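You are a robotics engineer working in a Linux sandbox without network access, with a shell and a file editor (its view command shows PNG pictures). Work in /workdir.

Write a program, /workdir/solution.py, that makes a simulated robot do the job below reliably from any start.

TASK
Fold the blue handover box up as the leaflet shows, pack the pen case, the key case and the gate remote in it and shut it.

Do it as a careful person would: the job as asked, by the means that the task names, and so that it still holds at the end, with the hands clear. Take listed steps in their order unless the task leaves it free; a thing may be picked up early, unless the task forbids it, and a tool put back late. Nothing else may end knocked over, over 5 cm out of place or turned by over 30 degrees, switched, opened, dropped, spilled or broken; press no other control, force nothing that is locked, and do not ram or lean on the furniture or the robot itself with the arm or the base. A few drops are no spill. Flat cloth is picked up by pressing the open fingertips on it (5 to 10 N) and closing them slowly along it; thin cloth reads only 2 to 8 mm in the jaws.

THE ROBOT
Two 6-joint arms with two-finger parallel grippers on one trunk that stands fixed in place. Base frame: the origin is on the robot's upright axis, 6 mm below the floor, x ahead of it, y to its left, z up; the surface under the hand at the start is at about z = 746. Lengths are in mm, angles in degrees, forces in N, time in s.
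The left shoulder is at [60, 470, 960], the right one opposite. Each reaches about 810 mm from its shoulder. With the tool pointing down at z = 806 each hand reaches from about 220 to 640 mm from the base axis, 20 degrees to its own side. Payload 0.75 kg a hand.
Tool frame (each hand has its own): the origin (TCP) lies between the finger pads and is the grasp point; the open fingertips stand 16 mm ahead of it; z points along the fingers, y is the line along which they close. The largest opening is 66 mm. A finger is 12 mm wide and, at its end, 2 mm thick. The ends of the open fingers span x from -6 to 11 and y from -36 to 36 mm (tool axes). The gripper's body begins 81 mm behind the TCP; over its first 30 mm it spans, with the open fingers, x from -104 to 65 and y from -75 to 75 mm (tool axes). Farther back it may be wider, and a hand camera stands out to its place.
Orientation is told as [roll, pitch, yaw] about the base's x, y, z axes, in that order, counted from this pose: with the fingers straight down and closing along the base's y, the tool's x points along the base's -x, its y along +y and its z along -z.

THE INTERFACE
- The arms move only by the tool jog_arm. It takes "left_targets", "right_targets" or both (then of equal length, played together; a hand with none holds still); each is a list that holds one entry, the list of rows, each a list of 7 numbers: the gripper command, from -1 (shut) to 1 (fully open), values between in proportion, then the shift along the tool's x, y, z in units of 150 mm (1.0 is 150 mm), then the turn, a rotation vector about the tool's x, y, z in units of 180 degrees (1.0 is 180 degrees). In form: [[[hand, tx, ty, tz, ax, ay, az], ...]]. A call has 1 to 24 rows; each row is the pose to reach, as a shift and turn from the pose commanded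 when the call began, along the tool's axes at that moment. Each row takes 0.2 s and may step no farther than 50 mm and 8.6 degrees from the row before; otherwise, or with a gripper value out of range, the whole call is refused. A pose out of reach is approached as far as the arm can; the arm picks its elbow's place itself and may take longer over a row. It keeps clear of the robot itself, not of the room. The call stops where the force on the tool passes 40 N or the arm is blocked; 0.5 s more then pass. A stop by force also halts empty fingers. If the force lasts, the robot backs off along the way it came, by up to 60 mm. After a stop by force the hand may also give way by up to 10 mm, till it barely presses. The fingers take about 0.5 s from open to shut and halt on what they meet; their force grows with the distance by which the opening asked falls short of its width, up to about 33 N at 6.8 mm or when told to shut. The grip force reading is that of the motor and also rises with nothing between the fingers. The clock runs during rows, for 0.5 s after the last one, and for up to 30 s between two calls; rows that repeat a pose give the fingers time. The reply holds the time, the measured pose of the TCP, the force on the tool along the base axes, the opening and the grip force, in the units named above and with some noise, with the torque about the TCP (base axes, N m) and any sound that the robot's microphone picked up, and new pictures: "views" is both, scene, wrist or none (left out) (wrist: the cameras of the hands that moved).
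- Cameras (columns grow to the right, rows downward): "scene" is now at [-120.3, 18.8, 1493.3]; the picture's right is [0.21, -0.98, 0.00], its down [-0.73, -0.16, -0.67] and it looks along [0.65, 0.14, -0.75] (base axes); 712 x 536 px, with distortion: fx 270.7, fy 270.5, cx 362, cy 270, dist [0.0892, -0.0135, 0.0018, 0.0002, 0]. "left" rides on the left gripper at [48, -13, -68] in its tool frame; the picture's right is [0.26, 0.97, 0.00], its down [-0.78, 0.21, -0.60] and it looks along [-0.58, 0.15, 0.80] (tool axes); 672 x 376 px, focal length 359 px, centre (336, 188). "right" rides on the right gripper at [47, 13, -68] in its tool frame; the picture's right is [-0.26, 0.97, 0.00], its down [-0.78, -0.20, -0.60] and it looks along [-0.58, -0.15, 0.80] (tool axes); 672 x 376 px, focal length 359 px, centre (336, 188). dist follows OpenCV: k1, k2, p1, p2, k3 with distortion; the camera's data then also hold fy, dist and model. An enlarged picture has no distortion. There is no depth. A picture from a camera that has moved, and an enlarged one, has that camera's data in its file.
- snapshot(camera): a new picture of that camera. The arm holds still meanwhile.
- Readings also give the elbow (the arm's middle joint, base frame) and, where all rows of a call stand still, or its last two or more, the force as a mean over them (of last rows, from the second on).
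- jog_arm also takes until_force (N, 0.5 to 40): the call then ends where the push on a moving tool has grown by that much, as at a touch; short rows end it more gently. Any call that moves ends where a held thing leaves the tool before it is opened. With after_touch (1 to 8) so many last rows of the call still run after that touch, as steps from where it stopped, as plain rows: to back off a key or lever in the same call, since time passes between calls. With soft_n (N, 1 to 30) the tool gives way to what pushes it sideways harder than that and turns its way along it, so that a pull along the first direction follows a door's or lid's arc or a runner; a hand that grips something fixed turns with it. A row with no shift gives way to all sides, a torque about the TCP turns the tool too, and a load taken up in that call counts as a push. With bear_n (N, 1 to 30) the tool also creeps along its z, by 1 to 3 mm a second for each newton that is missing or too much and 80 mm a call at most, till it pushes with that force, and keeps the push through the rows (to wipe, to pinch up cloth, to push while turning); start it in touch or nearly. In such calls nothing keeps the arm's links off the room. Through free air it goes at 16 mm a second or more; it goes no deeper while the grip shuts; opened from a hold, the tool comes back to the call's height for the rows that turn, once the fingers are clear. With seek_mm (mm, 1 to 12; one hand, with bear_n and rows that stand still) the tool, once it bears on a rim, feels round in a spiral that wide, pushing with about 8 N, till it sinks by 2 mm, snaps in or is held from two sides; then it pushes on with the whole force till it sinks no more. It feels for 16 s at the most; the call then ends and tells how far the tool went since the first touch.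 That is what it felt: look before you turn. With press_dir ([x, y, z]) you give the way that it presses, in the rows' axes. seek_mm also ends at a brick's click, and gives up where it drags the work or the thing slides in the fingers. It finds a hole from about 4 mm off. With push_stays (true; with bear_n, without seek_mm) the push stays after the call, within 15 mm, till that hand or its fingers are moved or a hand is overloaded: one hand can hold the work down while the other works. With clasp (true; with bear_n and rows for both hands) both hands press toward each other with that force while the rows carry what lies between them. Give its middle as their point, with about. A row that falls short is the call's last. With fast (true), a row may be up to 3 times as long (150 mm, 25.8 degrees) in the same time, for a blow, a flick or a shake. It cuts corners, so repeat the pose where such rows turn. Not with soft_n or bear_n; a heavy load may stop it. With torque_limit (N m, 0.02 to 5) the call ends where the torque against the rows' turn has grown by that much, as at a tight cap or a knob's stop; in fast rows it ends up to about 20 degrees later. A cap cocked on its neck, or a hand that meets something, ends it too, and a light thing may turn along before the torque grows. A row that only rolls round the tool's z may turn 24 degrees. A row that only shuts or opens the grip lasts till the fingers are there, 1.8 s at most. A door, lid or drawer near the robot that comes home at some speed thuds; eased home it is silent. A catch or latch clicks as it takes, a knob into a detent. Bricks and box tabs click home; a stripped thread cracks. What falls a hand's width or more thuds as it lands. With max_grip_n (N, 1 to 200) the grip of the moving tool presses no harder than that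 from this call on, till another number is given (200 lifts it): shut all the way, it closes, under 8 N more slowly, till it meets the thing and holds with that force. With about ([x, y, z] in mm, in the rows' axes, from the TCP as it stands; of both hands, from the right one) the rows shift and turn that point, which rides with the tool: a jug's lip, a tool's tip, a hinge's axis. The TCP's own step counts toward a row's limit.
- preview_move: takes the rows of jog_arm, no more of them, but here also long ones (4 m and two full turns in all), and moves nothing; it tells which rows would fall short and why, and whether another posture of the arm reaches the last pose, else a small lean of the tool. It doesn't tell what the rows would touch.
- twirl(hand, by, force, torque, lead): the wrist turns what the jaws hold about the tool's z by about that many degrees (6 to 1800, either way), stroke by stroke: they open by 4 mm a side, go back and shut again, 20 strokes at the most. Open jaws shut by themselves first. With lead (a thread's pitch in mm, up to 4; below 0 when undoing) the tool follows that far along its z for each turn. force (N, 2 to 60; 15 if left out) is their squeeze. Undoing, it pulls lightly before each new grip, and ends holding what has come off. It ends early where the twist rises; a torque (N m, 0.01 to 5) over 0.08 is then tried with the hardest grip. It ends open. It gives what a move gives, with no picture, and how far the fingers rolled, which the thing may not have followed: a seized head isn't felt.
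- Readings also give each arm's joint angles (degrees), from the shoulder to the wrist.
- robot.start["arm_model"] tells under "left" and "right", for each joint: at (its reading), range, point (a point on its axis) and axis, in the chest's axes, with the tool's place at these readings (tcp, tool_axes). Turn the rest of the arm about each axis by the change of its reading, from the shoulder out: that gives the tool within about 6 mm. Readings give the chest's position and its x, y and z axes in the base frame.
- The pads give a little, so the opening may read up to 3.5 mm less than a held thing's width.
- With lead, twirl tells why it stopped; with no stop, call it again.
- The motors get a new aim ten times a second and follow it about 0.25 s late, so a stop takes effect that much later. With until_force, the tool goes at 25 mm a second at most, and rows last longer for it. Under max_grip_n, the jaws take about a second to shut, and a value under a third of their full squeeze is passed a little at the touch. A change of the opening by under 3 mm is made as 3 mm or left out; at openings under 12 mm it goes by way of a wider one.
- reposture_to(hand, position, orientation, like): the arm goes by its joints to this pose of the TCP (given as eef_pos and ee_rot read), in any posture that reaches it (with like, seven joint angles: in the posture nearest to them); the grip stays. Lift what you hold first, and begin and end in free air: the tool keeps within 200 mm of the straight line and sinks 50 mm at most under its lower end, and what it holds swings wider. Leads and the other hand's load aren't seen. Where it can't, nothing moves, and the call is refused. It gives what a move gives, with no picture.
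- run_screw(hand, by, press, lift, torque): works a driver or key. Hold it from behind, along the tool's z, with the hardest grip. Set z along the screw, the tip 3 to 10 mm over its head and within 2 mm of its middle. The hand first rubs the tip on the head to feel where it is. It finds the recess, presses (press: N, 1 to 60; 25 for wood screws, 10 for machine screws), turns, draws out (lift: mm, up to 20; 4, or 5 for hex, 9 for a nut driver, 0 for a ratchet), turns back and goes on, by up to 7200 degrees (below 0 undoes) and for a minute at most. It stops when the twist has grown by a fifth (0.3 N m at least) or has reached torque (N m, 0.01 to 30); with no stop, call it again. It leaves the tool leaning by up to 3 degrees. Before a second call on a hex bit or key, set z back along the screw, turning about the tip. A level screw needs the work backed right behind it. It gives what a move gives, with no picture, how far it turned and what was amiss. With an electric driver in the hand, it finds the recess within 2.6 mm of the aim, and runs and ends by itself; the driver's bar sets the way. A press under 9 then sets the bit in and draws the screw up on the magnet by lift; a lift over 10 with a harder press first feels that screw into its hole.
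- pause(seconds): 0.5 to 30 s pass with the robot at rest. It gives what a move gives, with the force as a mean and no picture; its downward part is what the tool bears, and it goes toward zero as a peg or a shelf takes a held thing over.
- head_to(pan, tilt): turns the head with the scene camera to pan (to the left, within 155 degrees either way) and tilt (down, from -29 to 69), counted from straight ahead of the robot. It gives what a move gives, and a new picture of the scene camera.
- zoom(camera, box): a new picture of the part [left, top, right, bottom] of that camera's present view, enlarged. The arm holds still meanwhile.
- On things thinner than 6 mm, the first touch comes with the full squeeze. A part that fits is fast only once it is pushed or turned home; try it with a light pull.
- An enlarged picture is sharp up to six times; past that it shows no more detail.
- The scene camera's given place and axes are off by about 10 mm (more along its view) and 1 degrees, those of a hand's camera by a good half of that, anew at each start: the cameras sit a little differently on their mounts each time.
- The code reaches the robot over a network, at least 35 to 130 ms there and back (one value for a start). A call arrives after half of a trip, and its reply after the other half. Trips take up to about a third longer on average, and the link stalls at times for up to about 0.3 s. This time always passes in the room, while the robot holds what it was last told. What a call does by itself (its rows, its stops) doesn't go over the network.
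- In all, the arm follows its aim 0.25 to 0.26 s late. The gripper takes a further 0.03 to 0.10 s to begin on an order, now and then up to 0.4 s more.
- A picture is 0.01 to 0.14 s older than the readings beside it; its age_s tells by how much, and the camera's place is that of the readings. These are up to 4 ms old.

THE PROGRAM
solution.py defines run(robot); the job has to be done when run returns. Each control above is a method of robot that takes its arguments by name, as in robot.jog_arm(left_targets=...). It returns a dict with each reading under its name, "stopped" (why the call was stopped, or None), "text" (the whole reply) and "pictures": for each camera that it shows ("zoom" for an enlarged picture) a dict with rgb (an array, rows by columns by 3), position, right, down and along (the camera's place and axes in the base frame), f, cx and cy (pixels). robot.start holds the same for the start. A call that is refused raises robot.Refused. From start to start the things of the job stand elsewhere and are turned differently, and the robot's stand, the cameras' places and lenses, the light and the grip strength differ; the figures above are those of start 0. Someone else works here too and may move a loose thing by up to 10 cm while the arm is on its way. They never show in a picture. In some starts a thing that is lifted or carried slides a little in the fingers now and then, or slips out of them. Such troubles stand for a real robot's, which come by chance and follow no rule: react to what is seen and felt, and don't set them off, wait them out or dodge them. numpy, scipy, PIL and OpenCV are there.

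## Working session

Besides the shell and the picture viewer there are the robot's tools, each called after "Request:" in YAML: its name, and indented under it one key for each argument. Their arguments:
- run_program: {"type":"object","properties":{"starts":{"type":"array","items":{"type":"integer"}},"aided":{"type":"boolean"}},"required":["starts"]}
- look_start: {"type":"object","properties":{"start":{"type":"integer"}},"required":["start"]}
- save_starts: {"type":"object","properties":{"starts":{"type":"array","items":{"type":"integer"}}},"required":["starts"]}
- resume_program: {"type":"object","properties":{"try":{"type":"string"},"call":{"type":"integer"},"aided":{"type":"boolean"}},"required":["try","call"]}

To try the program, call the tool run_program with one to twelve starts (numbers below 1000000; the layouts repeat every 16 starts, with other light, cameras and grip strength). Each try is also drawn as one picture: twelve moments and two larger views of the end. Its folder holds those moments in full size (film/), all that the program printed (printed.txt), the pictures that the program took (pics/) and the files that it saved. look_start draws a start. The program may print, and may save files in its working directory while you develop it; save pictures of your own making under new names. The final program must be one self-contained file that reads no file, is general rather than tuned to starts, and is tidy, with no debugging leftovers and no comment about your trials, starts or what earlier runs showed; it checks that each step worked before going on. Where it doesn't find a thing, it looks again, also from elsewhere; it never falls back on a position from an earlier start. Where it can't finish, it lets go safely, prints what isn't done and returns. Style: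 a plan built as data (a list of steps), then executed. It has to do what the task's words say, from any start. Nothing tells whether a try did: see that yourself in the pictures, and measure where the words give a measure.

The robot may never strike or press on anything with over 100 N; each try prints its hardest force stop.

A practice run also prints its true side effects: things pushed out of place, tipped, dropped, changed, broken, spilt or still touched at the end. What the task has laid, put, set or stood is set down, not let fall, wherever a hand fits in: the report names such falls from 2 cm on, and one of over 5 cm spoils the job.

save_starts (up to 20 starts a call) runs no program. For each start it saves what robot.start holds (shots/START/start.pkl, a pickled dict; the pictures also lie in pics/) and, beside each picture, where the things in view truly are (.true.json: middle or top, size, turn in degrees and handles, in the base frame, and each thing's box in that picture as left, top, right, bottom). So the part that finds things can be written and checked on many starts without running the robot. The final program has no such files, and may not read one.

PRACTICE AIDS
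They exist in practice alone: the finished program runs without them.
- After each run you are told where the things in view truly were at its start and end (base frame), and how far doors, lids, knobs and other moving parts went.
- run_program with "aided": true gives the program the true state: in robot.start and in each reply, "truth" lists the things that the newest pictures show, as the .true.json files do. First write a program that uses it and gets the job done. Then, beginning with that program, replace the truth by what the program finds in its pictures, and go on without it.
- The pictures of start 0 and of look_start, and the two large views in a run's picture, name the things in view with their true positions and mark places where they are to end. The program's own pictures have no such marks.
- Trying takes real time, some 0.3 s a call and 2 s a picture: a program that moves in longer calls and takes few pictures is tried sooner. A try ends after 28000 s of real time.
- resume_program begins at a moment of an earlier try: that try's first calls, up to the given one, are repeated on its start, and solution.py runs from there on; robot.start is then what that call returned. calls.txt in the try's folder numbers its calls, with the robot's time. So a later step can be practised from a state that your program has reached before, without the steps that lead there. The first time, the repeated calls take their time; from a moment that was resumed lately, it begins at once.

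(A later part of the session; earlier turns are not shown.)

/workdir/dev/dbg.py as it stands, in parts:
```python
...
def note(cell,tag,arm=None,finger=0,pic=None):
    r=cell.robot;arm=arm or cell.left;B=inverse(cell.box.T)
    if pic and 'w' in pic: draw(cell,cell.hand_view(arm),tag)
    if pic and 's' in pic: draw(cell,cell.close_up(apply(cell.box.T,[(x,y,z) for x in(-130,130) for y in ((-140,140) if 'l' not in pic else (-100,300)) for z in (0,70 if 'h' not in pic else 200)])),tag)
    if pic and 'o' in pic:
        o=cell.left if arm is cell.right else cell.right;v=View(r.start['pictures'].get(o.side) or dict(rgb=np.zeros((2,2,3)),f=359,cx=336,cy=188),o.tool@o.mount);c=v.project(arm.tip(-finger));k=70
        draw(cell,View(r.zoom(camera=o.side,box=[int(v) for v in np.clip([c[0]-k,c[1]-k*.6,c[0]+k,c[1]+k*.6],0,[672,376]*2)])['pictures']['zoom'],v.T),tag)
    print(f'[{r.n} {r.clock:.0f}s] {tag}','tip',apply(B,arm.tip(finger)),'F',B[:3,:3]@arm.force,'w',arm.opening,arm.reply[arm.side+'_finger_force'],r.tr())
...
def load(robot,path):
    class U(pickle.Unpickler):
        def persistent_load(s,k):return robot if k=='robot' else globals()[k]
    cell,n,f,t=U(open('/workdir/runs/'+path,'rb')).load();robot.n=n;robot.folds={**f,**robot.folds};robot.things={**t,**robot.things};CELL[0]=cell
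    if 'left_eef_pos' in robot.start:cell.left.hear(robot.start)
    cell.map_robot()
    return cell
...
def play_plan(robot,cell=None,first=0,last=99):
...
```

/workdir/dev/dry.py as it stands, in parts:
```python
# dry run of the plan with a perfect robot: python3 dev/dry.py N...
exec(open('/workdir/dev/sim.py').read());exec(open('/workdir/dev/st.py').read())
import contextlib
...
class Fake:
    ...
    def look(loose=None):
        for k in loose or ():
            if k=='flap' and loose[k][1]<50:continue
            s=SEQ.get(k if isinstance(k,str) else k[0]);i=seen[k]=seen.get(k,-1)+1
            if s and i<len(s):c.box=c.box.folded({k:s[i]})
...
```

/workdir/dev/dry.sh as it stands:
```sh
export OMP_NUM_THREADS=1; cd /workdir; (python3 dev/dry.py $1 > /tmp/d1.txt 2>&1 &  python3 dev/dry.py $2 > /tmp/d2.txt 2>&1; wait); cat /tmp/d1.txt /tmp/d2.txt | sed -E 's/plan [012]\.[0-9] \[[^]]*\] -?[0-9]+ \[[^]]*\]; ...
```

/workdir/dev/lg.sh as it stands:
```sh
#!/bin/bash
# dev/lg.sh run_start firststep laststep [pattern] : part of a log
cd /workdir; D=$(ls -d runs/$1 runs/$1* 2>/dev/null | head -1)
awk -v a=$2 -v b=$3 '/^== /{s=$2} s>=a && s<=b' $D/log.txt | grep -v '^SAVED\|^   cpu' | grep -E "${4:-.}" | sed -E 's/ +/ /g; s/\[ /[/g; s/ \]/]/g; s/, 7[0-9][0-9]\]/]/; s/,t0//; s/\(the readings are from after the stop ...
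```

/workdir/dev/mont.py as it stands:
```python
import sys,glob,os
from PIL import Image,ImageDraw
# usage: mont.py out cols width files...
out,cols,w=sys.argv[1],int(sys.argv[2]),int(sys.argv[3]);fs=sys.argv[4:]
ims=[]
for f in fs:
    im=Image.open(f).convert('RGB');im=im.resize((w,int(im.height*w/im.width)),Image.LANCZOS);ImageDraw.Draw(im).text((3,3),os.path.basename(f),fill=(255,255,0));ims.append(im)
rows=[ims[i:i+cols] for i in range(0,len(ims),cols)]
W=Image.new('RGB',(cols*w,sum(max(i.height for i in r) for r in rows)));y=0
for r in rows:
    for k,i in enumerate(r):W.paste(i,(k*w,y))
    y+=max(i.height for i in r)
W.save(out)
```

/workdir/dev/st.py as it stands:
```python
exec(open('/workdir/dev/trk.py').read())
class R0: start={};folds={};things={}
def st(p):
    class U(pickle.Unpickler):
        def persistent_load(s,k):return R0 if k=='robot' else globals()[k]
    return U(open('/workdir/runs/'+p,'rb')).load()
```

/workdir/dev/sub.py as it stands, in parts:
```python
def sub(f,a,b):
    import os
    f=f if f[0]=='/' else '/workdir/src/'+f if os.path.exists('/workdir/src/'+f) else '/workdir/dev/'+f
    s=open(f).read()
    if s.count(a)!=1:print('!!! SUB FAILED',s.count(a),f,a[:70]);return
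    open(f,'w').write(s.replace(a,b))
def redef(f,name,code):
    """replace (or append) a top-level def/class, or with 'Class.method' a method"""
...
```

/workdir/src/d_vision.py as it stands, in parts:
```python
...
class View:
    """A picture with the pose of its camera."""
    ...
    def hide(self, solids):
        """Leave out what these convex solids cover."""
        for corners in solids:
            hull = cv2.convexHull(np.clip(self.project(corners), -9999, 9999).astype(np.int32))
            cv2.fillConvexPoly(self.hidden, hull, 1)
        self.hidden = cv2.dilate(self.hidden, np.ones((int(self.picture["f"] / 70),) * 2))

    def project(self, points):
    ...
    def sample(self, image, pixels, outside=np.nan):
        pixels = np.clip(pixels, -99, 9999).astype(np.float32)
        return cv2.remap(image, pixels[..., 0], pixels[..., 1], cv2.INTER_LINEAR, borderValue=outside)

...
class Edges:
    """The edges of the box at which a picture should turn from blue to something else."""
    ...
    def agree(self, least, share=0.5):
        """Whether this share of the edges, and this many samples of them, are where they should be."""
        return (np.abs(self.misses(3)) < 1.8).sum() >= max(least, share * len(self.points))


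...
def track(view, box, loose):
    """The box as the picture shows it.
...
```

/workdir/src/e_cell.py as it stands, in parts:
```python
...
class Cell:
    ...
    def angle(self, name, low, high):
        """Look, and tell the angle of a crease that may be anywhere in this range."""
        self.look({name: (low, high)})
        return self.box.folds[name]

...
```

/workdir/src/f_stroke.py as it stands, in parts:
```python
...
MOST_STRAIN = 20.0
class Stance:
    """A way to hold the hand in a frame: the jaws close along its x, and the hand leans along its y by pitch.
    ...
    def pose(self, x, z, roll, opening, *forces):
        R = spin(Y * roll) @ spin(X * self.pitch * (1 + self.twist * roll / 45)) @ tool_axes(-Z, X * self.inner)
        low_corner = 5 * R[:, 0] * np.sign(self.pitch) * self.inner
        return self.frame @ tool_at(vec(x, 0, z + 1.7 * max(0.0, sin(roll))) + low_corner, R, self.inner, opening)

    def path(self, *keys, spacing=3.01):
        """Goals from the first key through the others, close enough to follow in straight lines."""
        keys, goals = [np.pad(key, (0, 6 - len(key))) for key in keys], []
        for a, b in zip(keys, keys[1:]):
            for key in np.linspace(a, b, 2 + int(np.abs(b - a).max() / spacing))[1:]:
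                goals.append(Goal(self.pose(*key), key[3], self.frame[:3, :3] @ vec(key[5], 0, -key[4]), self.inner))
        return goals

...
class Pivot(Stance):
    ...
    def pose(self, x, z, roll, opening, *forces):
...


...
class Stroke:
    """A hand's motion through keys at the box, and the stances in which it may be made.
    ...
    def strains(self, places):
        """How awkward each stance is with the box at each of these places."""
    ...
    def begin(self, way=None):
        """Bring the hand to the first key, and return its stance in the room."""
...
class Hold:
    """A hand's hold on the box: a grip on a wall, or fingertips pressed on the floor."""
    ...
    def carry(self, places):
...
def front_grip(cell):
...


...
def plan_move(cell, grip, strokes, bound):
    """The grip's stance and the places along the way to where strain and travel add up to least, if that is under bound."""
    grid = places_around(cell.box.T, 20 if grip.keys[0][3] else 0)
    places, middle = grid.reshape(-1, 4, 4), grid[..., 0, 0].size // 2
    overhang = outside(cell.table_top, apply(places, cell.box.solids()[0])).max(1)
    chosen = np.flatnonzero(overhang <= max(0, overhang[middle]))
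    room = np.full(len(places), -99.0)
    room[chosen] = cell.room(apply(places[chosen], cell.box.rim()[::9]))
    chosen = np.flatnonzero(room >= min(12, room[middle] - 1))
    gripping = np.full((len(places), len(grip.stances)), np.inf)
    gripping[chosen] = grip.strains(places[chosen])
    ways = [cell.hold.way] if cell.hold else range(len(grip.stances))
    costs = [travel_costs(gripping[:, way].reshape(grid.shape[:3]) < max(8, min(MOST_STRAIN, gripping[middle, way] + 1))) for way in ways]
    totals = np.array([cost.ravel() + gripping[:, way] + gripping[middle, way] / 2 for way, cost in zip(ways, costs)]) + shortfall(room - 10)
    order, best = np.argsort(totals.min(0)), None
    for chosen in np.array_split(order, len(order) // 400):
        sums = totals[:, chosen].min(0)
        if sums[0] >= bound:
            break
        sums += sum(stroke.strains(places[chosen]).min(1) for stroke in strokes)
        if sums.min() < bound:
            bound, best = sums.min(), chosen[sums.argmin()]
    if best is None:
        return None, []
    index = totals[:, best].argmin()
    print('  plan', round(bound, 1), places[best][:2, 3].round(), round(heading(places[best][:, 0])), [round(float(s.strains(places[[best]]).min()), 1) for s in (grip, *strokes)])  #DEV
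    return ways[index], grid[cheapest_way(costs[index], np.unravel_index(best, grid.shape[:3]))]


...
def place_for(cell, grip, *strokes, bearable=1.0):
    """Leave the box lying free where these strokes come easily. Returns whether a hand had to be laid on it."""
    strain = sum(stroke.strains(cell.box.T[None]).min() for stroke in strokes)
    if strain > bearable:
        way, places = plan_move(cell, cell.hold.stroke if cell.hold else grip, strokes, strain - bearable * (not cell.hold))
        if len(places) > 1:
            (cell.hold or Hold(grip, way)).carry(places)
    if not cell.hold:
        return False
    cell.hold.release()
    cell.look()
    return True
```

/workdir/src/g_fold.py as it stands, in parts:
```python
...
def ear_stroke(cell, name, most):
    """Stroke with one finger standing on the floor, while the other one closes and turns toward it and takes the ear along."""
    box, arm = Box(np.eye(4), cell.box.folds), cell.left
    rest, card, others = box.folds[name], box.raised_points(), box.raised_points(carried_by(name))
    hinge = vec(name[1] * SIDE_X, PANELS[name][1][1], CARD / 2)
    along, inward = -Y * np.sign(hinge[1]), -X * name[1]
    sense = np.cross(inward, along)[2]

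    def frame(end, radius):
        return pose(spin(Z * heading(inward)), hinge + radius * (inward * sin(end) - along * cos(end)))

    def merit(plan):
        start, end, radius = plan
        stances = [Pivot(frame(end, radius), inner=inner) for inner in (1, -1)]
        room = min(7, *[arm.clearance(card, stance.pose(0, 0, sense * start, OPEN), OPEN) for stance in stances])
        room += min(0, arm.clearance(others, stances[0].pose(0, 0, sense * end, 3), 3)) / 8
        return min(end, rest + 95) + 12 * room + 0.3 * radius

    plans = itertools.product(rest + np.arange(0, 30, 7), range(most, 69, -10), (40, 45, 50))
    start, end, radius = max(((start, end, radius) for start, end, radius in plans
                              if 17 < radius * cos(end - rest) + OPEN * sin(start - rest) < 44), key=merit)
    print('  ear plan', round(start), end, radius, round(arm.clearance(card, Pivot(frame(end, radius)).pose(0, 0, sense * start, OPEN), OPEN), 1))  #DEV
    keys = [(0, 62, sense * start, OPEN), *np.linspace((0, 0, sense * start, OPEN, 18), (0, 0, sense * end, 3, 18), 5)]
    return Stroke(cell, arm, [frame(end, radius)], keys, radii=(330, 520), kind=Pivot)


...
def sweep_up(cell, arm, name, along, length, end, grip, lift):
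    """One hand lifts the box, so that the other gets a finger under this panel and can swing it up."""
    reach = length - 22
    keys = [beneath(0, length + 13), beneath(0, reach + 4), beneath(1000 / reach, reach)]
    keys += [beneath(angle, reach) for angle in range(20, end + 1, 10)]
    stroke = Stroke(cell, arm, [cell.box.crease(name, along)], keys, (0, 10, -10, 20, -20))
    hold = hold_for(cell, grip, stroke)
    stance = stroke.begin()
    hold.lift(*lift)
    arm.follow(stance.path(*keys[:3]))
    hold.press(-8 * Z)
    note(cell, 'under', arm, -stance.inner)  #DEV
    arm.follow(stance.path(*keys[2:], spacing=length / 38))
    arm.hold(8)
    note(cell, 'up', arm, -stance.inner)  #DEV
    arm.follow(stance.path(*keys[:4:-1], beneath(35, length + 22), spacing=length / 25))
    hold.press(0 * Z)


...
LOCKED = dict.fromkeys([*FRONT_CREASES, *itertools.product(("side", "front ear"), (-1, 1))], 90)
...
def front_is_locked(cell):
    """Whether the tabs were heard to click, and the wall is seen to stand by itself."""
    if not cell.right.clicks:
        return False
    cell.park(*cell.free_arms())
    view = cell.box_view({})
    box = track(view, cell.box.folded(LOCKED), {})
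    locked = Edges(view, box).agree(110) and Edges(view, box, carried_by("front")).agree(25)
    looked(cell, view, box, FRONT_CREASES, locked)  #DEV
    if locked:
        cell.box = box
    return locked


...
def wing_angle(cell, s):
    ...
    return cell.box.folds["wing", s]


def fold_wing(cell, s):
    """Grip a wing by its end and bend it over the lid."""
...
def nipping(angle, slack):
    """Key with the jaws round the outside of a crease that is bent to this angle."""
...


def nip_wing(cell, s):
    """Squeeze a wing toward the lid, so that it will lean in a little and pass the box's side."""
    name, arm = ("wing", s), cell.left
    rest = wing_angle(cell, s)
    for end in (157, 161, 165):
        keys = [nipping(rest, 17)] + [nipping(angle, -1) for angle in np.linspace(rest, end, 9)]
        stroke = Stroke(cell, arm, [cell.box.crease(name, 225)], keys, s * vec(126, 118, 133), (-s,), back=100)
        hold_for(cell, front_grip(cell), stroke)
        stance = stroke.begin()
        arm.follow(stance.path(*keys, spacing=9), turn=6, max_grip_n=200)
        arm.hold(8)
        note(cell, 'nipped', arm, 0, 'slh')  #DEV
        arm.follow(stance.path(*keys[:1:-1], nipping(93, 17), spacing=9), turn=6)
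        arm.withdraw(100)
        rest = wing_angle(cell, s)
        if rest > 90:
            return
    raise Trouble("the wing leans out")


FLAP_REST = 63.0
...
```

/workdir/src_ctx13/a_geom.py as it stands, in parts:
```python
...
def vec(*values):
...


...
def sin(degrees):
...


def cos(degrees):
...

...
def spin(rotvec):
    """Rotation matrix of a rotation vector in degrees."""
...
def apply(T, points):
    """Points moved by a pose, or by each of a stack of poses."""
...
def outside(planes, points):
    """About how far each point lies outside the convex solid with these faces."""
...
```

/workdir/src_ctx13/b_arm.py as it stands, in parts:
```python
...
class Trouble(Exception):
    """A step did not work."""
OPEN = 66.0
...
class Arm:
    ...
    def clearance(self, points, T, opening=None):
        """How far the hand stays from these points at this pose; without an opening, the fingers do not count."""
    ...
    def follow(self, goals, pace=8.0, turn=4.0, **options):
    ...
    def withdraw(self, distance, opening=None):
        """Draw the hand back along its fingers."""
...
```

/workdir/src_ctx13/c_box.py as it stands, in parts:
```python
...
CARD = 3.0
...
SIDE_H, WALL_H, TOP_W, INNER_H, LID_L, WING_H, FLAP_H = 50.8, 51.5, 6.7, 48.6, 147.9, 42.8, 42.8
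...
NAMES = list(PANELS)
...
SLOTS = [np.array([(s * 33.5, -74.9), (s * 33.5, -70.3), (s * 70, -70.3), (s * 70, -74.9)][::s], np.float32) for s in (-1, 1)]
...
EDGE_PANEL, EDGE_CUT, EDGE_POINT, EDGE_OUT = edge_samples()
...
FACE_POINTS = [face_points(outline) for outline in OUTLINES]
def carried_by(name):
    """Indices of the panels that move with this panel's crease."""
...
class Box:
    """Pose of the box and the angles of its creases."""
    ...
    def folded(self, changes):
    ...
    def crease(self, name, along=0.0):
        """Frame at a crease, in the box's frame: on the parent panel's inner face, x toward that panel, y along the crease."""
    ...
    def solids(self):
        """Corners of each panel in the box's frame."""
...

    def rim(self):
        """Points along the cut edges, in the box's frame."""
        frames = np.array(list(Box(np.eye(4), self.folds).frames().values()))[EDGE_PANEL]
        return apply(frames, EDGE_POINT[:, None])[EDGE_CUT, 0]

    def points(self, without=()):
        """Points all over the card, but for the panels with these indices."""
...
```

View /workdir/pics/m.png

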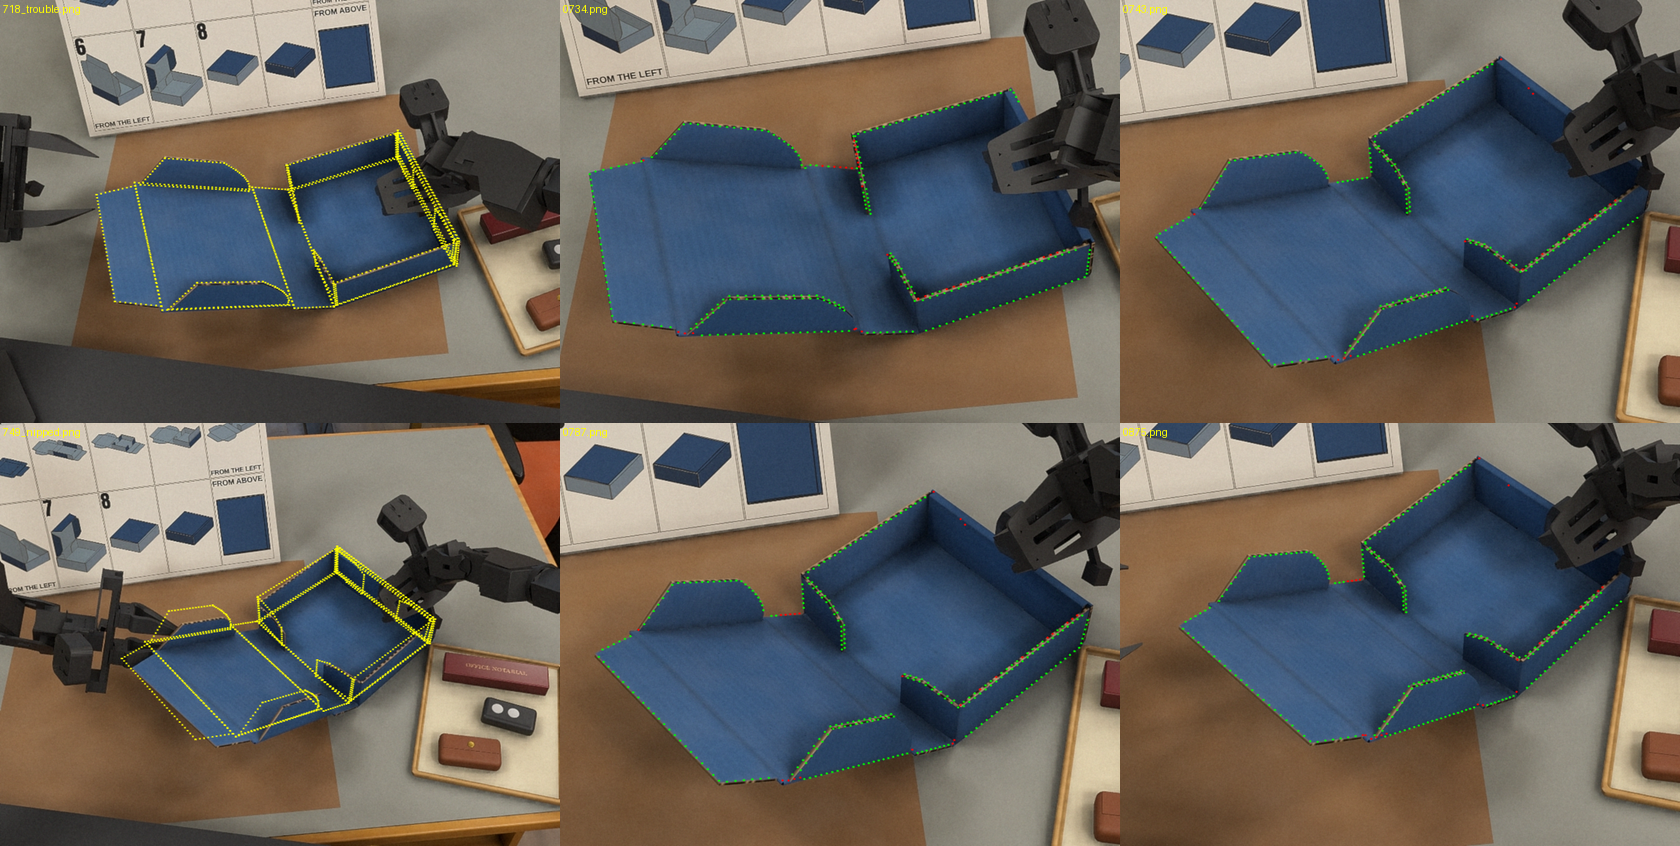

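```bash
cd /workdir && cp -r src src_ctx14 && cat > /tmp/a.py <<'E'
exec(open('/workdir/dev/st.py').read())
cell,n,f,t=st('096_start15/state_22.pkl')
T=pose(spin(Z*50),vec(545,45,cell.box.T[2,3]))
print(outside(cell.obstacles['tray'],apply(T,cell.box.rim()[::9])).min().round(),outside(cell.obstacles['tray'],Box(T,cell.box.folds).points()).min().round())
E
python3 /tmp/a.py
grep -l 'heard: click' runs/*/log.txt | wc -l; for f in $(grep -l 'heard: click' runs/0[789]*/log.txt); do grep -A12 -m1 'heard: click' $f | grep -q 'look.* F=[1-7][0-9]\.' && echo $f; done
bash dev/ed.sh <<'E'
redef('c_box.py','Box.rim','''    def rim(self):
        """Points along the cut edges and round the floor, in the box's frame."""
        frames = np.array(list(Box(np.eye(4), self.folds).frames().values()))[EDGE_PANEL]
        points = apply(frames, EDGE_POINT[:, None])[:, 0]
        return np.vstack([points[EDGE_CUT][::9], points[EDGE_PANEL == 0][::7], self.solids()[0]])
''')
sub('f_stroke.py','cell.box.rim()[::9]','cell.box.rim()')
redef('f_stroke.py','hold_for','''def strain_here(cell, strokes):
    return sum(stroke.strains(cell.box.T[None]).min() for stroke in strokes)


def hold_for(cell, grip, *strokes):
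    """Take hold of the box by this grip, and bring it to where these strokes come easily."""
    for _ in range(3):
        way, places = plan_move(cell, cell.hold.stroke if cell.hold else grip, strokes, 3 * MOST_STRAIN)
        hold = cell.hold or Hold(grip, way)
        if len(places) > 1:
            hold.carry(places)
        cell.look()
        if len(places) < 2 or strain_here(cell, strokes) < 8:
            break
    return hold
''')
sub('f_stroke.py','strain = sum(stroke.strains(cell.box.T[None]).min() for stroke in strokes)\n    if strain > bearable','strain = strain_here(cell, strokes)\n    if strain > bearable')
sub('g_fold.py','''    plans = itertools.product(rest + np.arange(0, 30, 7), range(most, 69, -10), (40, 45, 50))
    start, end, radius = max(((start, end, radius) for start, end, radius in plans
                              if 17 < radius * cos(end - rest) + OPEN * sin(start - rest) < 44), key=merit)
''','''    def sound(plan):
        """Whether the moving finger meets the ear, and the standing one keeps out of the floor's slots."""
        start, end, radius = plan
        return 17 < radius * cos(end - rest) + OPEN * sin(start - rest) < 44 and abs(frame(end, radius)[1, 3] - SLOTS[0][:, 1].mean()) > 10

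    start, end, radius = max(filter(sound, itertools.product(rest + np.arange(0, 30, 7), range(most, 69, -10), (40, 45, 50))), key=merit)
''')
sub('g_fold.py','''    locked = Edges(view, box).agree(110) and Edges(view, box, carried_by("front")).agree(25)
''','''    locked = Edges(view, box).agree(110)
    view.hide([apply(box.T, solid) for solid in box.solids()])
    leaning = np.vstack([box.folded({"front": angle, "top": 55, "inner": 30}).points()[::3] for angle in (20, 45, 70)])
    locked &= view.sample((view.card > 0.6) * (1 - view.hidden), view.project(leaning)[None], 0).sum() < 40
''')
redef('g_fold.py','nipping','''def nipping(angle):
    """Key with one fingertip under the lid, and the other pad on the edge of a wing that is bent to this angle."""
    roll = 60 + 0.3 * (angle - 86)
    x, z = WING_H * vec(-cos(angle), sin(angle)) + (roll - 45) * 0.7 * vec(sin(roll), cos(roll))
    opening = (z + CARD / 2) / sin(roll)
    return x + opening * cos(roll) - 8 * sin(roll), -CARD - 1.7 * sin(roll) - 8 * cos(roll), roll, opening
''')
redef('g_fold.py','nip_wing','''def nip_wing(cell, s):
    """Squeeze a wing toward the lid, so that it will lean in a little and pass the box's side."""
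    name, arm = ("wing", s), cell.left
    for end in (160, 163, 166):
        fold_wing(cell, s)
        keys = [(-32, -19, 60, OPEN), (25, -19, 60, OPEN)] + [nipping(angle) for angle in np.linspace(94, end, 9)]
        stroke = Stroke(cell, arm, [cell.box.crease(name, 234)], keys, s * vec(133, 127, 140), (-s,), back=25)
        hold_for(cell, front_grip(cell), stroke)
        stance = stroke.begin()
        arm.follow(stance.path(*keys, spacing=12), pace=10, turn=6, max_grip_n=200)
        arm.hold(8)
        note(cell, 'nipped', arm, 0, 'slh')  #DEV
        arm.follow(stance.path(*keys[::-1], spacing=12), pace=10, turn=6)
        arm.withdraw(50)
        rest = wing_angle(cell, s)
        if rest > 90:
            return
    if rest < 86:
        raise Trouble("the wing leans out")
''')
E
cat > /tmp/a.py <<'E'
exec(open('/workdir/dev/st.py').read())
keys = [(-32, -19, 60, OPEN), (25, -19, 60, OPEN)] + [nipping(angle) for angle in np.linspace(94, 160, 9)]
print(np.array(keys).round(1))
cell,n,f,t=st('096_start15/state_20.pkl')
for s in(-1,1):
  name=('wing',s)
  for p in (127,133,140):
    stc=Stance(cell.box.T@cell.box.crease(name,234),s*p,-s)
    out=[]
    for k,a in zip(keys,[86,86,*np.linspace(94,160,9)]):
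        b=cell.box.folded({name:a,'flap':-8});T=stc.pose(*k)
        wing=apply(b.frames()[name],FACE_POINTS[NAMES.index(name)])
        out.append((cell.left.clearance(wing,T,k[3]),cell.left.clearance(b.points([NAMES.index(name)]),T,k[3]),cell.left.clearance(b.points(),T)))
    print(s,p,np.array(out).T[0],np.array(out).T[1,[1,2,-1]],np.array(out)[:,2].min().round())
    res=[]
    for d in (5,0,-8,-16,-24,-32):
        k=keys[-1];T=stc.pose(k[0]+d,*k[1:])
        res.append(min(a for a in range(135,176) if all(cell.left.clearance(apply(cell.box.folded({name:c}).frames()[name],FACE_POINTS[NAMES.index(name)]),T,k[3])>1.45 for c in range(a,174,2))))
    print('   angle vs deflection',res)
E
python3 /tmp/a.py
```

```text
21.0 -19.0
31
[[-32.  -19.   60.   66. ]
 [ 25.  -19.   60.   66. ]
 [ 32.7  -8.2  62.4  56.2]
 [ 37.5  -7.9  64.9  54.4]
 [ 41.9  -7.6  67.4  51.6]
 [ 45.9  -7.4  69.8  48. ]
 [ 49.6  -7.1  72.3  43.6]
 [ 52.9  -6.7  74.8  38.5]
 [ 55.8  -6.4  77.2  32.7]
 [ 58.5  -6.1  79.7  26.5]
 [ 60.8  -5.8  82.2  19.9]]
-1 127 [24.5  1.1  0.5  0.8  1.   1.2  1.4  1.6  1.8  2.   2.3] [ 8.7  1.7 -8. ] -8.0
   angle vs deflection [159, 159, 159, 159, 158, 154]
-1 133 [24.9  1.3  0.5  0.8  0.9  1.1  1.4  1.5  1.7  1.9  2.1] [ 8.9  1.7 -4.9] -5.0
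   angle vs deflection [160, 160, 159, 159, 158, 154]
-1 140 [24.9  1.2  0.5  0.7  0.9  1.1  1.2  1.4  1.6  1.8  1.9] [9.6 2.1 1. ] 1.0
   angle vs deflection [160, 160, 159, 159, 158, 153]
1 127 [24.5  1.1  0.5  0.8  1.   1.2  1.4  1.6  1.8  2.   2.3] [ 8.7  1.7 -8. ] -8.0
   angle vs deflection [159, 159, 159, 159, 158, 154]
1 133 [24.9  1.3  0.5  0.8  0.9  1.1  1.4  1.5  1.7  1.9  2.1] [ 8.9  1.7 -4.9] -5.0
   angle vs deflection [160, 160, 159, 159, 158, 154]
1 140 [24.9  1.2  0.5  0.7  0.9  1.1  1.2  1.4  1.6  1.8  1.9] [9.6 2.1 1. ] 1.0
   angle vs deflection [160, 160, 159, 159, 158, 153]
```

```bash
cd /workdir && bash dev/ed.sh <<'E'
sub('g_fold.py','(roll - 45) * 0.7','(roll - 45) * 0.65')
E
cat > /tmp/a.py <<'E'
exec(open('/workdir/dev/st.py').read())
import glob,pickle
pos,neg=[],[]
for p in sorted(glob.glob('/workdir/runs/09[26]_*/my/[0-9][0-9][0-9][0-9].pkl')):
    import os
    n=int(os.path.basename(p)[:4])
    if not 330<n<800:continue
    pic,T,hid,bT,folds,loose,tf=pickle.load(open(p,'rb'))
    if not loose or 'top' not in loose:continue
    view=View(pic,T);view.hidden=hid.astype(np.float32)
    box=track(view,Box(bT,folds).folded(LOCKED),{})
    ok=Edges(view,box).agree(110)
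    view.hide([apply(box.T, solid) for solid in box.solids()])
    leaning = np.vstack([box.folded({"front": angle, "top": 55, "inner": 30}).points()[::3] for angle in (20, 45, 70)])
    c=view.sample((view.card > 0.6) * (1 - view.hidden), view.project(leaning)[None], 0).sum()
    (pos if tf['front']>85 and tf['inner']>70 else neg).append((int(c),int(ok),round(tf['front'])))
print(sorted(pos)[::-1]);print(sorted(neg)[:25])
E
python3 /tmp/a.py; bash dev/dry.sh "15 9" "1 6" 2>&1 | tail -30 | cut -c1-200
```

```text
[(0, 1, 90), (0, 1, 90), (0, 1, 90), (0, 1, 90), (0, 1, 90), (0, 1, 90), (0, 1, 90), (0, 1, 90), (0, 1, 90), (0, 1, 90), (0, 1, 90), (0, 1, 90), (0, 1, 90), (0, 1, 90), (0, 1, 90), (0, 1, 90), (0, 1, 90), (0, 1, 90), (0, 1, 90), (0, 1, 90), (0, 1, 90), (0, 1, 90), (0, 1, 90), (0, 1, 90), (0, 1, 89), (0, 1, 89), (0, 1, 89), (0, 1, 89), (0, 1, 89), (0, 1, 89), (0, 1, 89), (0, 1, 89), (0, 1, 89), (0, 1, 89), (0, 1, 89), (0, 1, 89), (0, 1, 89), (0, 1, 89), (0, 1, 89), (0, 1, 89), (0, 1, 89), (0, 1, 89), (0, 1, 89), (0, 1, 89), (0, 1, 89), (0, 1, 89), (0, 1, 89), (0, 1, 89), (0, 1, 89), (0, 1, 89), (0, 1, 89), (0, 1, 89), (0, 1, 89), (0, 1, 89), (0, 1, 89), (0, 1, 89), (0, 1, 89), (0, 1, 89), (0, 1, 89), (0, 1, 89)]
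[(248, 1, 29), (281, 1, 30), (310, 1, 30), (349, 1, 31), (364, 1, 34), (366, 1, 32), (374, 1, 31), (421, 1, 34), (534, 1, 32), (561, 1, 31), (589, 1, 31), (590, 1, 33), (625, 1, 31), (629, 1, 31), (657, 1, 32), (695, 1, 34), (759, 1, 33), (771, 1, 31), (854, 1, 9), (878, 1, 9), (887, 0, 9), (888, 0, 9), (895, 1, 9), (898, 1, 9), (903, 0, 8)]
9 turn_ear_in 2s stroke left 0 1 0 1.2
21 nip_wing 1s plan 7.1 [455. 128.] -7 [5.0, 0.1]
22 fold_wing 1s plan 3.6 [410. 143.] 23 [0.0, 0.0]
23 nip_wing 1s stroke left 140.0 -1 0 1.2
25 pack 3s plan 4.2 [380. 113.] 33 [0.0, 4.0]; transfer -27 -1 2.8 right 11
calls 422 clock 1255
##### 9 [386. 170.] 14 tray [ 388. -194.]
25 pack 2s transfer 27 -1 3.4 right 0
calls 404 clock 1176
##### 1 [517. 209.] -28 tray [324. -82.]
5 raise_side 1s plan 3.9 [502. 224.] -28 [0.0, 3.7]; stroke left 0 -1 0 3.7; stroke left 8 -1 0 3.9; stroke left 0 -1 0 3.7; stroke left 0 -1 0 3.7
11 turn_ear_in 3s stroke left 0 1 0 1.9
15 bend_top 3s plan 3.6 [487. 104.] 22 [0.0, 0.0, 2.4]; stroke right -25 1 0 2.4
16 lock_front 2s stroke right -40 1 0.65 1.6
25 pack 2s transfer -14 -1 5.4 left 20
26 pack 1s transfer 0 1 0.0 left 0
27 pack 1s transfer 0 -1 1.9 left 11
calls 425 clock 1232
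##### 6 [448. 215.] 17 tray [405. -97.]
15 bend_top 3s plan 4.5 [403. 170.] 37 [0.2, 0.4, 2.9]; stroke right -33 1 0 2.9
16 lock_front 3s plan 4.2 [388. 155.] 17 [0.3, 0.0, 1.0]; stroke right -40 1 1 1.0
19 raise_back 1s stroke right -48 1 0 1.7
21 nip_wing 1s plan 8.4 [463.  95.] -3 [4.7, 0.2]
22 fold_wing 1s plan 3.7 [418. 125.] 17 [0.3, 0.0]
23 nip_wing 1s plan 4.4 [403. 170.] 47 [3.4, 0.1]
25 pack 2s transfer -27 -1 5.7 left 11
26 pack 1s transfer -14 1 0.4 left 0
27 pack 2s transfer -27 1 3.3 left 11
29 shut_lid 1s stroke right -30 1 0 1.6; ROOM right -7 tray 15 shut_lid; ROOM right -7 tray 0 swing_lid_shut
calls 402 clock 1179
```

```bash
cd /workdir && bash dev/ed.sh <<'E'
sub('g_fold.py','[cell.box.crease(name, 234)], keys, s * vec(133, 127, 140)','[cell.box.crease(name, 237)], keys, s * vec(132, 126, 120, 139)')
sub('g_fold.py','.sum() < 40','.sum() < 60')
E
bash dev/mk.sh <<'E'
@experiment
def run(robot):
    play_plan(robot,load(robot,'092_start1/state_18.pkl'),20,24)
E
cat src/h_pack.py
```

```text
# ---------------------------------------------------------------- packing

class Item:
    """A thing to pack. Its frame lies under its middle, with x across it and y along it."""

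    def __init__(self, name, width, length, height, corner, spot, coloured):
        self.name, self.width, self.coloured = name, width, coloured
        core = block(*np.outer(vec(width - 1, length - 1, height) / 2 - corner, (-1, 1)))
        self.solid = rounded(core, corner) + Z * height / 2
        self.spot = pose(spin(Z * 90), (*spot, CARD / 2))

    def fit(self, view, white, T, span, turns, cell, share):
        """Score and pose of the best match within span of a pose, turned from it by one of turns."""
        votes = 2.0 * binary_fill_holes(self.coloured(*view.colours(white))) - 1
        return outline_fit(view, votes, [self.solid], T[:3, 3], span, cell, heading(T[:, 0]) + np.array(turns), 12, share)


PEN_CASE = Item("pen case", 36, 135, 20, 2, (0, 29), lambda hue, sat, light: (hue > -25) & (hue < 10) & (sat > 0.15))
KEY_CASE = Item("key case", 38, 74, 20, 6, (-40, -24), lambda hue, sat, light: (hue > 10) & (hue < 22) & (sat > 0.35))
REMOTE = Item("gate remote", 36, 66, 18, 5, (42, -24), lambda hue, sat, light: (sat < 0.25) & (light < 0.62))


def resting(cell, T):
    """This pose set down on what is under it: the box's floor, the tray or the table."""
    in_box = (np.abs(apply(inverse(cell.box.T), T[:3, 3])[:2]) < (SIDE_X, WALL_Y)).all()
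    on_tray = outside(cell.obstacles["tray"], T[:3, 3]) < 0
    return shift(Z * (cell.table + (CARD if in_box else TRAY_FLOOR * on_tray) - T[2, 3])) @ T


def sight_item(cell, item, view, camera, T, span, share=1.0):
    """Pose of an item of which a picture shows this share within span of this pose, or None."""
    T = item.fit(view, cell.white[camera], resting(cell, T), span, range(-90, 90, 5), 2.5, share)[1]
    score, T = item.fit(view, cell.white[camera], resting(cell, T), 10, range(-5, 6), 1.0, share)
    sighted(cell, item, view, camera, score, T)  #DEV
    return resting(cell, T) if score > 0.55 else None


def sight_from_head(cell, item, T, span):
    view = cell.close_up(T[:3, 3] + block(*[(-span - 60, span + 60)] * 2, (0, 25)))
    return sight_item(cell, item, view, "scene", T, span)


def sight_from_hand(cell, arm, item, T, span, share=1.0):
    view = cell.hand_view(arm)
    view.hide([finger[:12] for finger in arm.hand_parts(arm.tool, arm.opening)[:2]])
    return sight_item(cell, item, view, arm.side, T, span, share)


def sightings(cell, item):
    """Looks for an item, one after the other: in the box, on the tray, all round them, then with a hand's camera."""
    yield sight_from_head(cell, item, cell.box.T, 75)
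    yield sight_from_head(cell, item, cell.tray, 100)
    between = blend(cell.tray, cell.box.T, 0.3)
    yield sight_from_head(cell, item, between, 300)
    for centre in (cell.tray, cell.box.T):
        for T in survey_poses(cell, cell.right, centre[:3, 3])[:2]:
            cell.go(cell.right, T, OPEN, 90)
            yield sight_from_hand(cell, cell.right, item, centre, 200)


def find_item(cell, item):
    cell.park(*cell.arms)
    cell.look()
    for T in sightings(cell, item):
        if T is not None:
            return T
    raise Trouble(f"the {item.name} was not found")


def handling(cell, arm, item, frame, roll, pitch, inner):
    """Stroke down to an item that lies in this frame, and up again."""
    wide = item.width + 12
    tilted = frame @ pose(spin(Y * roll), (0, 0, 6 + abs(roll) / 7))
    stroke = Stroke(cell, arm, [tilted], [(wide / 2, z, 0, wide) for z in (64, 0, 64)], (pitch,), (inner,))
    card, T = cell.box.raised_points(), cell.box.T @ stroke.poses[0, 2]
    room = min(np.vstack(arm.hand_parts(T, wide)[2:])[:, 2].min() - cell.table - 25, arm.clearance(card, T))
    stroke.bias += 3 * max(0, -arm.clearance(card, T, item.width)) + shortfall(room) + abs(roll) / 12 + abs(pitch) / 80
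    return stroke


class Transfer:
    """The ways in which either hand can take an item, by its long sides, from a pose to its spot in the box."""

    def __init__(self, cell, item, T):
        self.cell, self.item, self.T, self.ways = cell, item, T, []
        for arm, *lean in itertools.product(cell.arms, (0, 11, -11, 20, -20), (0, 14, -14, 27, -27, 40, -40), (1, -1)):
            strain = handling(cell, arm, item, inverse(cell.box.T) @ T, *lean).strains(cell.box.T[None]).min()
            for spot in (item.spot, item.spot @ pose(spin(Z * 180))) if strain < 12 else ():
                putting = handling(cell, arm, item, spot, *lean)
                putting.bias += strain
                if putting.bias < 15:
                    self.ways.append((putting, spot))
        if not self.ways:
            raise Trouble(f"the {item.name} lies out of reach")

    def strains(self, places):
        return np.hstack([putting.strains(places) for putting, _ in self.ways])

    def check_held(self, arm):
        if abs(arm.opening - self.item.width) > 8:
            raise Trouble(f"the {self.item.name} is not in the hand")

    def pick(self, arm, grip, sure):
        """Take the item, unless the hand's camera shows it elsewhere and its place is not sure. Returns whether it is taken."""
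        cell, item = self.cell, self.item
        cell.go(arm, shift(Z * 30) @ self.T @ grip, item.width + 20, 45)
        arm.settle()
        seen = sight_from_hand(cell, arm, item, self.T, 10, 0.4)
        miss = np.zeros(3) if seen is None else (inverse(self.T) @ seen)[:3, 3]
        if not sure and (seen is None or norm(miss) > 14):
            return False
        down = self.T @ shift(X * np.clip(miss[0], -12, 12)) @ grip
        arm.follow([Goal(shift(Z * height) @ down, arm.grip) for height in (22, 0)], pace=5)
        arm.settle(2, 2)
        arm.jaws(0, 6, max_grip_n=22)
        note(cell, 'picked', arm)  #DEV
        arm.move(shift(Z * 15) @ down)
        self.check_held(arm)
        return True

    def put(self, arm, down):
        self.cell.go(arm, shift(Z * 60) @ down, 0, 66)
        arm.settle()
        self.check_held(arm)
        arm.follow([Goal(shift(Z * 8) @ down, 0), Goal(shift(Z * 3) @ down, 0), Goal(down, 0), Goal(down, 0, -3 * Z)])
        note(self.cell, 'put', arm)  #DEV
        arm.follow([Goal(down, 0)] + [Goal(down, self.item.width + 10)] * 3)
        arm.move(shift(Z * 60) @ down)

    def make(self, sure):
        putting, spot = self.ways[self.strains(self.cell.box.T[None]).argmin()]
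        print('  transfer', putting.stances[0].pitch, putting.stances[0].inner, self.strains(self.cell.box.T[None]).min().round(1), putting.arm.side, round(np.degrees(np.arcsin(putting.stances[0].frame[2, 0]))))  #DEV
        if self.pick(putting.arm, inverse(spot) @ putting.poses[0, 2], sure):
            self.put(putting.arm, self.cell.box.T @ putting.poses[0, 2])


def pack(cell, *items):
    for item in items:
        tried_at = np.inf
        for _ in range(7):
            T = find_item(cell, item)
            miss = inverse(cell.box.T @ item.spot) @ T
            if np.abs(miss[:2, 3]).max() < 9 and abs(wrap(heading(miss[:, 0]), 180)) < 9:
                break
            transfer = Transfer(cell, item, T)
            if not place_for(cell, front_grip(cell), transfer, bearable=3):
                transfer.make(sure=norm(T[:3, 3] - tried_at) < 5)
                tried_at = T[:3, 3]
        else:
            raise Trouble(f"the {item.name} does not lie in its place")


# ---------------------------------------------------------------- shutting

def behind_lid(back, lid, reach, roll=-45, opening=0, press=0):
    """Key with a fingertip on the outside of the lid, this far from its hinge, for these angles of back wall and lid."""
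    x, z = WALL_H * vec(-cos(back), sin(back)) + astride(back + lid, reach, -CARD)[:2]
    return x, z, roll, opening, press


def spanning(lid, press=3, gap=1):
    """Key with one fingertip on the lid, which stands at this angle, and the other this far behind the back wall."""
    return behind_lid(90, lid, 57, -np.degrees(np.arccos((57 * sin(lid) + 1 + gap) / OPEN)), OPEN, press)


LOW_HAND = -62
# A finger lies flat across the front wall's top; its sharp tip would dig into the card.
STEADYING = [(14, 72, LOW_HAND, 0), (14, 58, LOW_HAND, 0), (14, 52.5, LOW_HAND, 0), (14, 52.5, LOW_HAND, 0, 15)]
# The push that bends the flap straight down, counted from its crease, and the room that it leaves between the hands.
PUSHING = np.array([(x, z, LOW_HAND, 0, 0, push) for x, z, push in ((-40, -8, 0), (-22, -15, 1), (-16, -24, 2), (-9, -30, 3), (-2, -31, 4))])
TUCKED_GAP = 143.0


def tuck_flap(cell, front, rear):
    """Push the flap in against the left hand, and take it down into the box with both hands."""
    left, right = cell.arms
    x, _, z = rear.tip(left)
    box = cell.box.folded({"back": 90, "lid": np.clip(heading(vec(z - WALL_H, x)), 64, 78)})
    x, _, z = (inverse(front.frame) @ box.T @ box.crease("flap"))[:3, 3]
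    keys = PUSHING + (x, z, 0, 0, 0, 0)
    right.move(front.pose(*keys[0]))
    right.settle()
    note(cell, f'ready {box.folds["lid"]:.1f}', right)  #DEV
    right.follow(front.path(*keys))
    key = keys[-1]
    for _ in range(5):
        slack = (left.tip(-rear.inner) - right.tip()) @ cell.box.T[:3, 1] - TUCKED_GAP
        note(cell, f'pushed {slack:.1f}', right)  #DEV
        if not 2 < abs(slack) < 30:
            break
        key[0] += np.clip(1.5 * slack, -6, 8)
        right.follow(front.path(key, key), pace=3)
    if slack > 8:
        raise Trouble("the flap does not give")
    for lid, key in zip((71, 75, 80), np.linspace(key, (key[0] - 5, 57, *key[2:]), 4)[1:]):
        right.follow(front.path(key, key), pace=3)
        left.follow(rear.path(spanning(lid - 4), spanning(lid), spacing=1.5))
        note(cell, 'lowered', right)  #DEV
    right.ease(0.5, 0)
    right.withdraw(45)


def swing_lid_shut(cell):
    """The right hand keeps the box from sliding while the left brings the lid over; then it tucks the flap in."""
    left, right = cell.arms
    back, lid = cell.box.folds["back"] - 14, min(60, cell.box.folds["lid"])
    # A lid that is creased already is pushed near its hinge, or the wings would jam on the back ears.
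    reach, over = 124 - 1.6 * max(0, lid), spanning(64, gap=7)
    upright = (90, lid, reach, -45 + lid / 4, OPEN, 0)
    raising = [behind_lid(*key) for key in ((back, lid, 190), *np.linspace((back, lid, reach, -45, 0, 0), upright, 7),
                                            *np.linspace(upright, (90, 64, 57, *over[2:]), 8)[1:])]
    at_lid = Stroke(cell, left, [cell.box.crease("back")], raising + [spanning(67), spanning(90)], (0, 10, -10))
    at_flap = Stroke(cell, right, [cell.box.crease("front")], STEADYING + [(-45, 90, LOW_HAND, 0)], (0, -10, 10, -20, -30))
    place_for(cell, front_grip(cell), at_lid, at_flap)
    front, rear = at_flap.easiest(), at_lid.easiest()
    if back + cell.box.folds["lid"] < 138:
        right.follow(at_flap.begin(front).path(*STEADYING))
        note(cell, 'steadied', right)  #DEV
        left.follow(at_lid.begin(rear).path(*raising, spacing=5))
        note(cell, 'raised', left, at_lid.stances[rear].inner)  #DEV
        left.settle(2, 2)
        note(cell, 'settled', left, at_lid.stances[rear].inner)  #DEV
        right.unload()
        note(cell, 'unloaded', right)  #DEV
        right.move(shift(Z * 4) @ right.target, pace=2)
        note(cell, 'lifted', right)  #DEV
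        right.withdraw(80)
        note(cell, 'away', left, at_lid.stances[rear].inner)  #DEV
    else:
        approach(cell, right, cell.box.T @ at_flap.poses[front, -1], 0)
        approach(cell, left, cell.box.T @ at_lid.poses[rear, -3], OPEN)
    rear = at_lid.stances[rear].moved(cell.box.T)
    left.follow(rear.path(over, spanning(67)))
    note(cell, 'spanned', left, rear.inner)  #DEV
    tuck_flap(cell, at_flap.stances[front].moved(cell.box.T), rear)
    left.follow(rear.path(spanning(80), spanning(90), spacing=2))
    if rear.tip(left)[2] < 60:
        left.follow(rear.path(spanning(90), spanning(90, 16)))
        left.hold(10)
    note(cell, 'pressed', left, rear.inner)  #DEV
    left.unload()
    left.withdraw(60)
    cell.park(right, left)


def shut_lid(cell):
    cell.obstacles["tray"] = planes_of(apply(cell.tray, EMPTY_TRAY))
    for _ in range(4):
        cell.look({"back": (21, 99), "lid": (-6, 105)})
        if cell.box.folds["back"] + cell.box.folds["lid"] > 174:
            return
        swing_lid_shut(cell)
        cell.box = cell.box.folded({"back": 88, "lid": 92})
    raise Trouble("the lid does not stay shut")
```

Request:
resume_program:
  try: "092_start1"
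  call: 672
  aided: true

```text
start 1: the program ran to its end; ended at 1750 s after 97 calls; force stops 0; side effects: none; picture: runs/097_start1/film.png
truly, at the start (base frame, mm): blue handover box middle [512.0, 216.0, 733.0], turned -27.0 degrees; pen case middle [372.0, -117.0, 746.0], turned -130.0 degrees; blue handover box inside top [513.0, 217.0, 734.0], turned -27.0 degrees; key case middle [294.0, -12.0, 746.0], turned -127.0 degrees; gate remote middle [311.0, -88.0, 745.0], turned -139.0 degrees; blue handover box left front ear middle [357.0, 177.0, 733.0], turned to -0.0 degrees (shut 90.0, open 0.0); handover goods tray middle [325.0, -74.0, 736.0], turned -132.0 degrees; blue handover box left side middle [406.0, 271.0, 733.0], turned to 0.0 degrees (shut 90.0, open 0.0); blue handover box front wall middle [464.0, 122.0, 733.0], turned to -0.0 degrees (shut 90.0, open 0.0); blue handover box wall top middle [450.0, 97.0, 733.0], turned to -0.0 degrees (shut 90.0, open 0.0); blue handover box inner wall middle [437.0, 72.0, 733.0], turned to -0.0 degrees (shut 90.0, open 0.0); blue handover box left back ear middle [454.0, 363.0, 733.0], turned to 0.0 degrees (shut 90.0, open 0.0); blue handover box back wall middle [560.0, 309.0, 733.0], turned to -0.0 degrees (shut 90.0, open 0.0); blue handover box right front ear middle [570.0, 67.0, 733.0], turned to -0.0 degrees (shut 90.0, open 0.0); blue handover box right side middle [618.0, 160.0, 733.0], turned to 0.0 degrees (shut 90.0, open 0.0); blue handover box left lid wing middle [511.0, 450.0, 733.0], turned to 0.0 degrees (shut 90.0, open 0.0)
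truly, at the end (base frame, mm): blue handover box middle [489.0, 109.0, 733.0], turned 31.0 degrees; blue handover box inside top [489.0, 110.0, 734.0], turned 31.0 degrees; key case middle [294.0, -12.0, 746.0], turned -127.0 degrees; blue handover box lid flap middle [368.0, 314.0, 868.0], turned to 62.5 degrees (shut 90.0, open 0.0); blue handover box lid middle [397.0, 266.0, 804.0], turned to 3.4 degrees (shut 90.0, open 0.0); blue handover box right lid wing middle [477.0, 303.0, 822.0], turned to 93.7 degrees (shut 90.0, open 0.0); blue handover box left lid wing middle [325.0, 213.0, 822.0], turned to 92.8 degrees (shut 90.0, open 0.0); blue handover box back wall middle [438.0, 195.0, 747.0], turned to 32.5 degrees (shut 90.0, open 0.0); blue handover box right back ear middle [506.0, 210.0, 759.0], turned to 84.1 degrees (shut 90.0, open 0.0); blue handover box left back ear middle [394.0, 142.0, 758.0], turned to 86.6 degrees (shut 90.0, open 0.0); blue handover box right side middle [571.0, 157.0, 759.0], turned to 89.1 degrees (shut 90.0, open 0.0); blue handover box left side middle [409.0, 61.0, 759.0], turned to 90.8 degrees (shut 90.0, open 0.0); blue handover box wall top middle [528.0, 43.0, 784.0], turned to 88.5 degrees (shut 90.0, open 0.0); blue handover box inner wall middle [526.0, 46.0, 759.0], turned to 90.7 degrees (shut 90.0, open 0.0); blue handover box front wall middle [530.0, 40.0, 759.0], turned to 89.4 degrees (shut 90.0, open 0.0); blue handover box right front ear middle [584.0, 76.0, 759.0], turned to 89.6 degrees (shut 90.0, open 0.0)
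truly, parts that move: blue handover box left front ear turns from 90 (shut) to 0 (open) degrees: -0 at the start, -0 to 89.7 on the way, 89.6 at the end; blue handover box left side turns from 90 (shut) to 0 (open) degrees: 0 at the start, 0 to 90.9 on the way, 90.8 at the end; blue handover box front wall turns from 90 (shut) to 0 (open) degrees: -0 at the start, -0 to 90.2 on the way, 89.4 at the end; blue handover box wall top turns from 90 (shut) to 0 (open) degrees: -0 at the start, -0 to 89.5 on the way, 88.5 at the end; blue handover box inner wall turns from 90 (shut) to 0 (open) degrees: -0 at the start, -0 to 91.2 on the way, 90.7 at the end; blue handover box left back ear turns from 90 (shut) to 0 (open) degrees: 0 at the start, 0 to 87 on the way, 86.6 at the end; blue handover box back wall turns from 90 (shut) to 0 (open) degrees: -0 at the start, -0 to 34.8 on the way, 32.5 at the end; blue handover box right front ear turns from 90 (shut) to 0 (open) degrees: -0 at the start, -0 to 89.7 on the way, 89.6 at the end
```

```bash
cd /workdir && BOX=1 bash dev/lg.sh 097_start1 21 23 '.' | cut -c1-200 | head -40; rm -f pics/m.png; python3 dev/mont.py pics/m.png 2 560 runs/097_start1/my/*_nipped.png
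```

```text
== 21 crease the left wing well
[690] look 517/542 [508. 76.] 10 B=34.2 flap=-7.6(-6.3) LW=85.9(85.5)
 plan 1.4 [523. 61.] 10 [0.3, 0.5]
[696] look 546/574 [525. 62.] 10 
 stroke left -120.0 1 0 0.3
 TXT 700 stopped in row 20 (left hand): the held thing left the tool
[703] nipped tip [-29.4 203. 99.7] F [-2.7 0.4 -1.2] w 18.4 2.0 box[532, 67],5,t1 lid=3.0 LW=156.0
[706] look 528/554 [534. 60.] 7 B=34.1(34.0) flap=-7.1 LW=93.5(92.9)
== 22 fold in the lid's right wing
[707] look 530/554 [534. 60.] 7 B=34.1(34.0) flap=-6.9 RW=0.3
 plan 1.3 [504. 75.] 27 [0.3, 0.0]
[714] look 561/594 [493. 76.] 30 
 stroke left 77 1 0 0.1
[718] clamp tip [122.6 214.9 101.6] F [-3.9 2. 2.2] w 1.8 33.2 box[488, 82],30 
[721] turned tip [62. 205.1 114.7] F [-0.1 -1.2 0.2] w 1.8 33.2 box[489, 82],30 flap=-17.1 RW=144.7
[725] look 563/596 [493. 75.] 30 B=32.1 flap=-6.3(-6.7) RW=86.2(85.7)
== 23 crease the right wing well
[726] look 562/595 [493. 75.] 30 B=32.1 flap=-6.4(-6.7) RW=86.2(85.7)
 plan 3.6 [478. 75.] 60 [1.1, 0.0]
[732] look 523/553 [480. 72.] 60 
 stroke left 132.0 -1 0 0.0
 TXT 737 stopped in row 20 (left hand): the held thing left the tool
[740] nipped tip [33.6 204.9 97.5] F [2.2 -2.8 -6.] w 18.4 1.9 box[471, 73],65 B~32.7 RW=157.6
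[743] look 521/551 [476. 71.] 62 B=32.2(33.6) flap=-6.9 RW=94.0(93.7)
```

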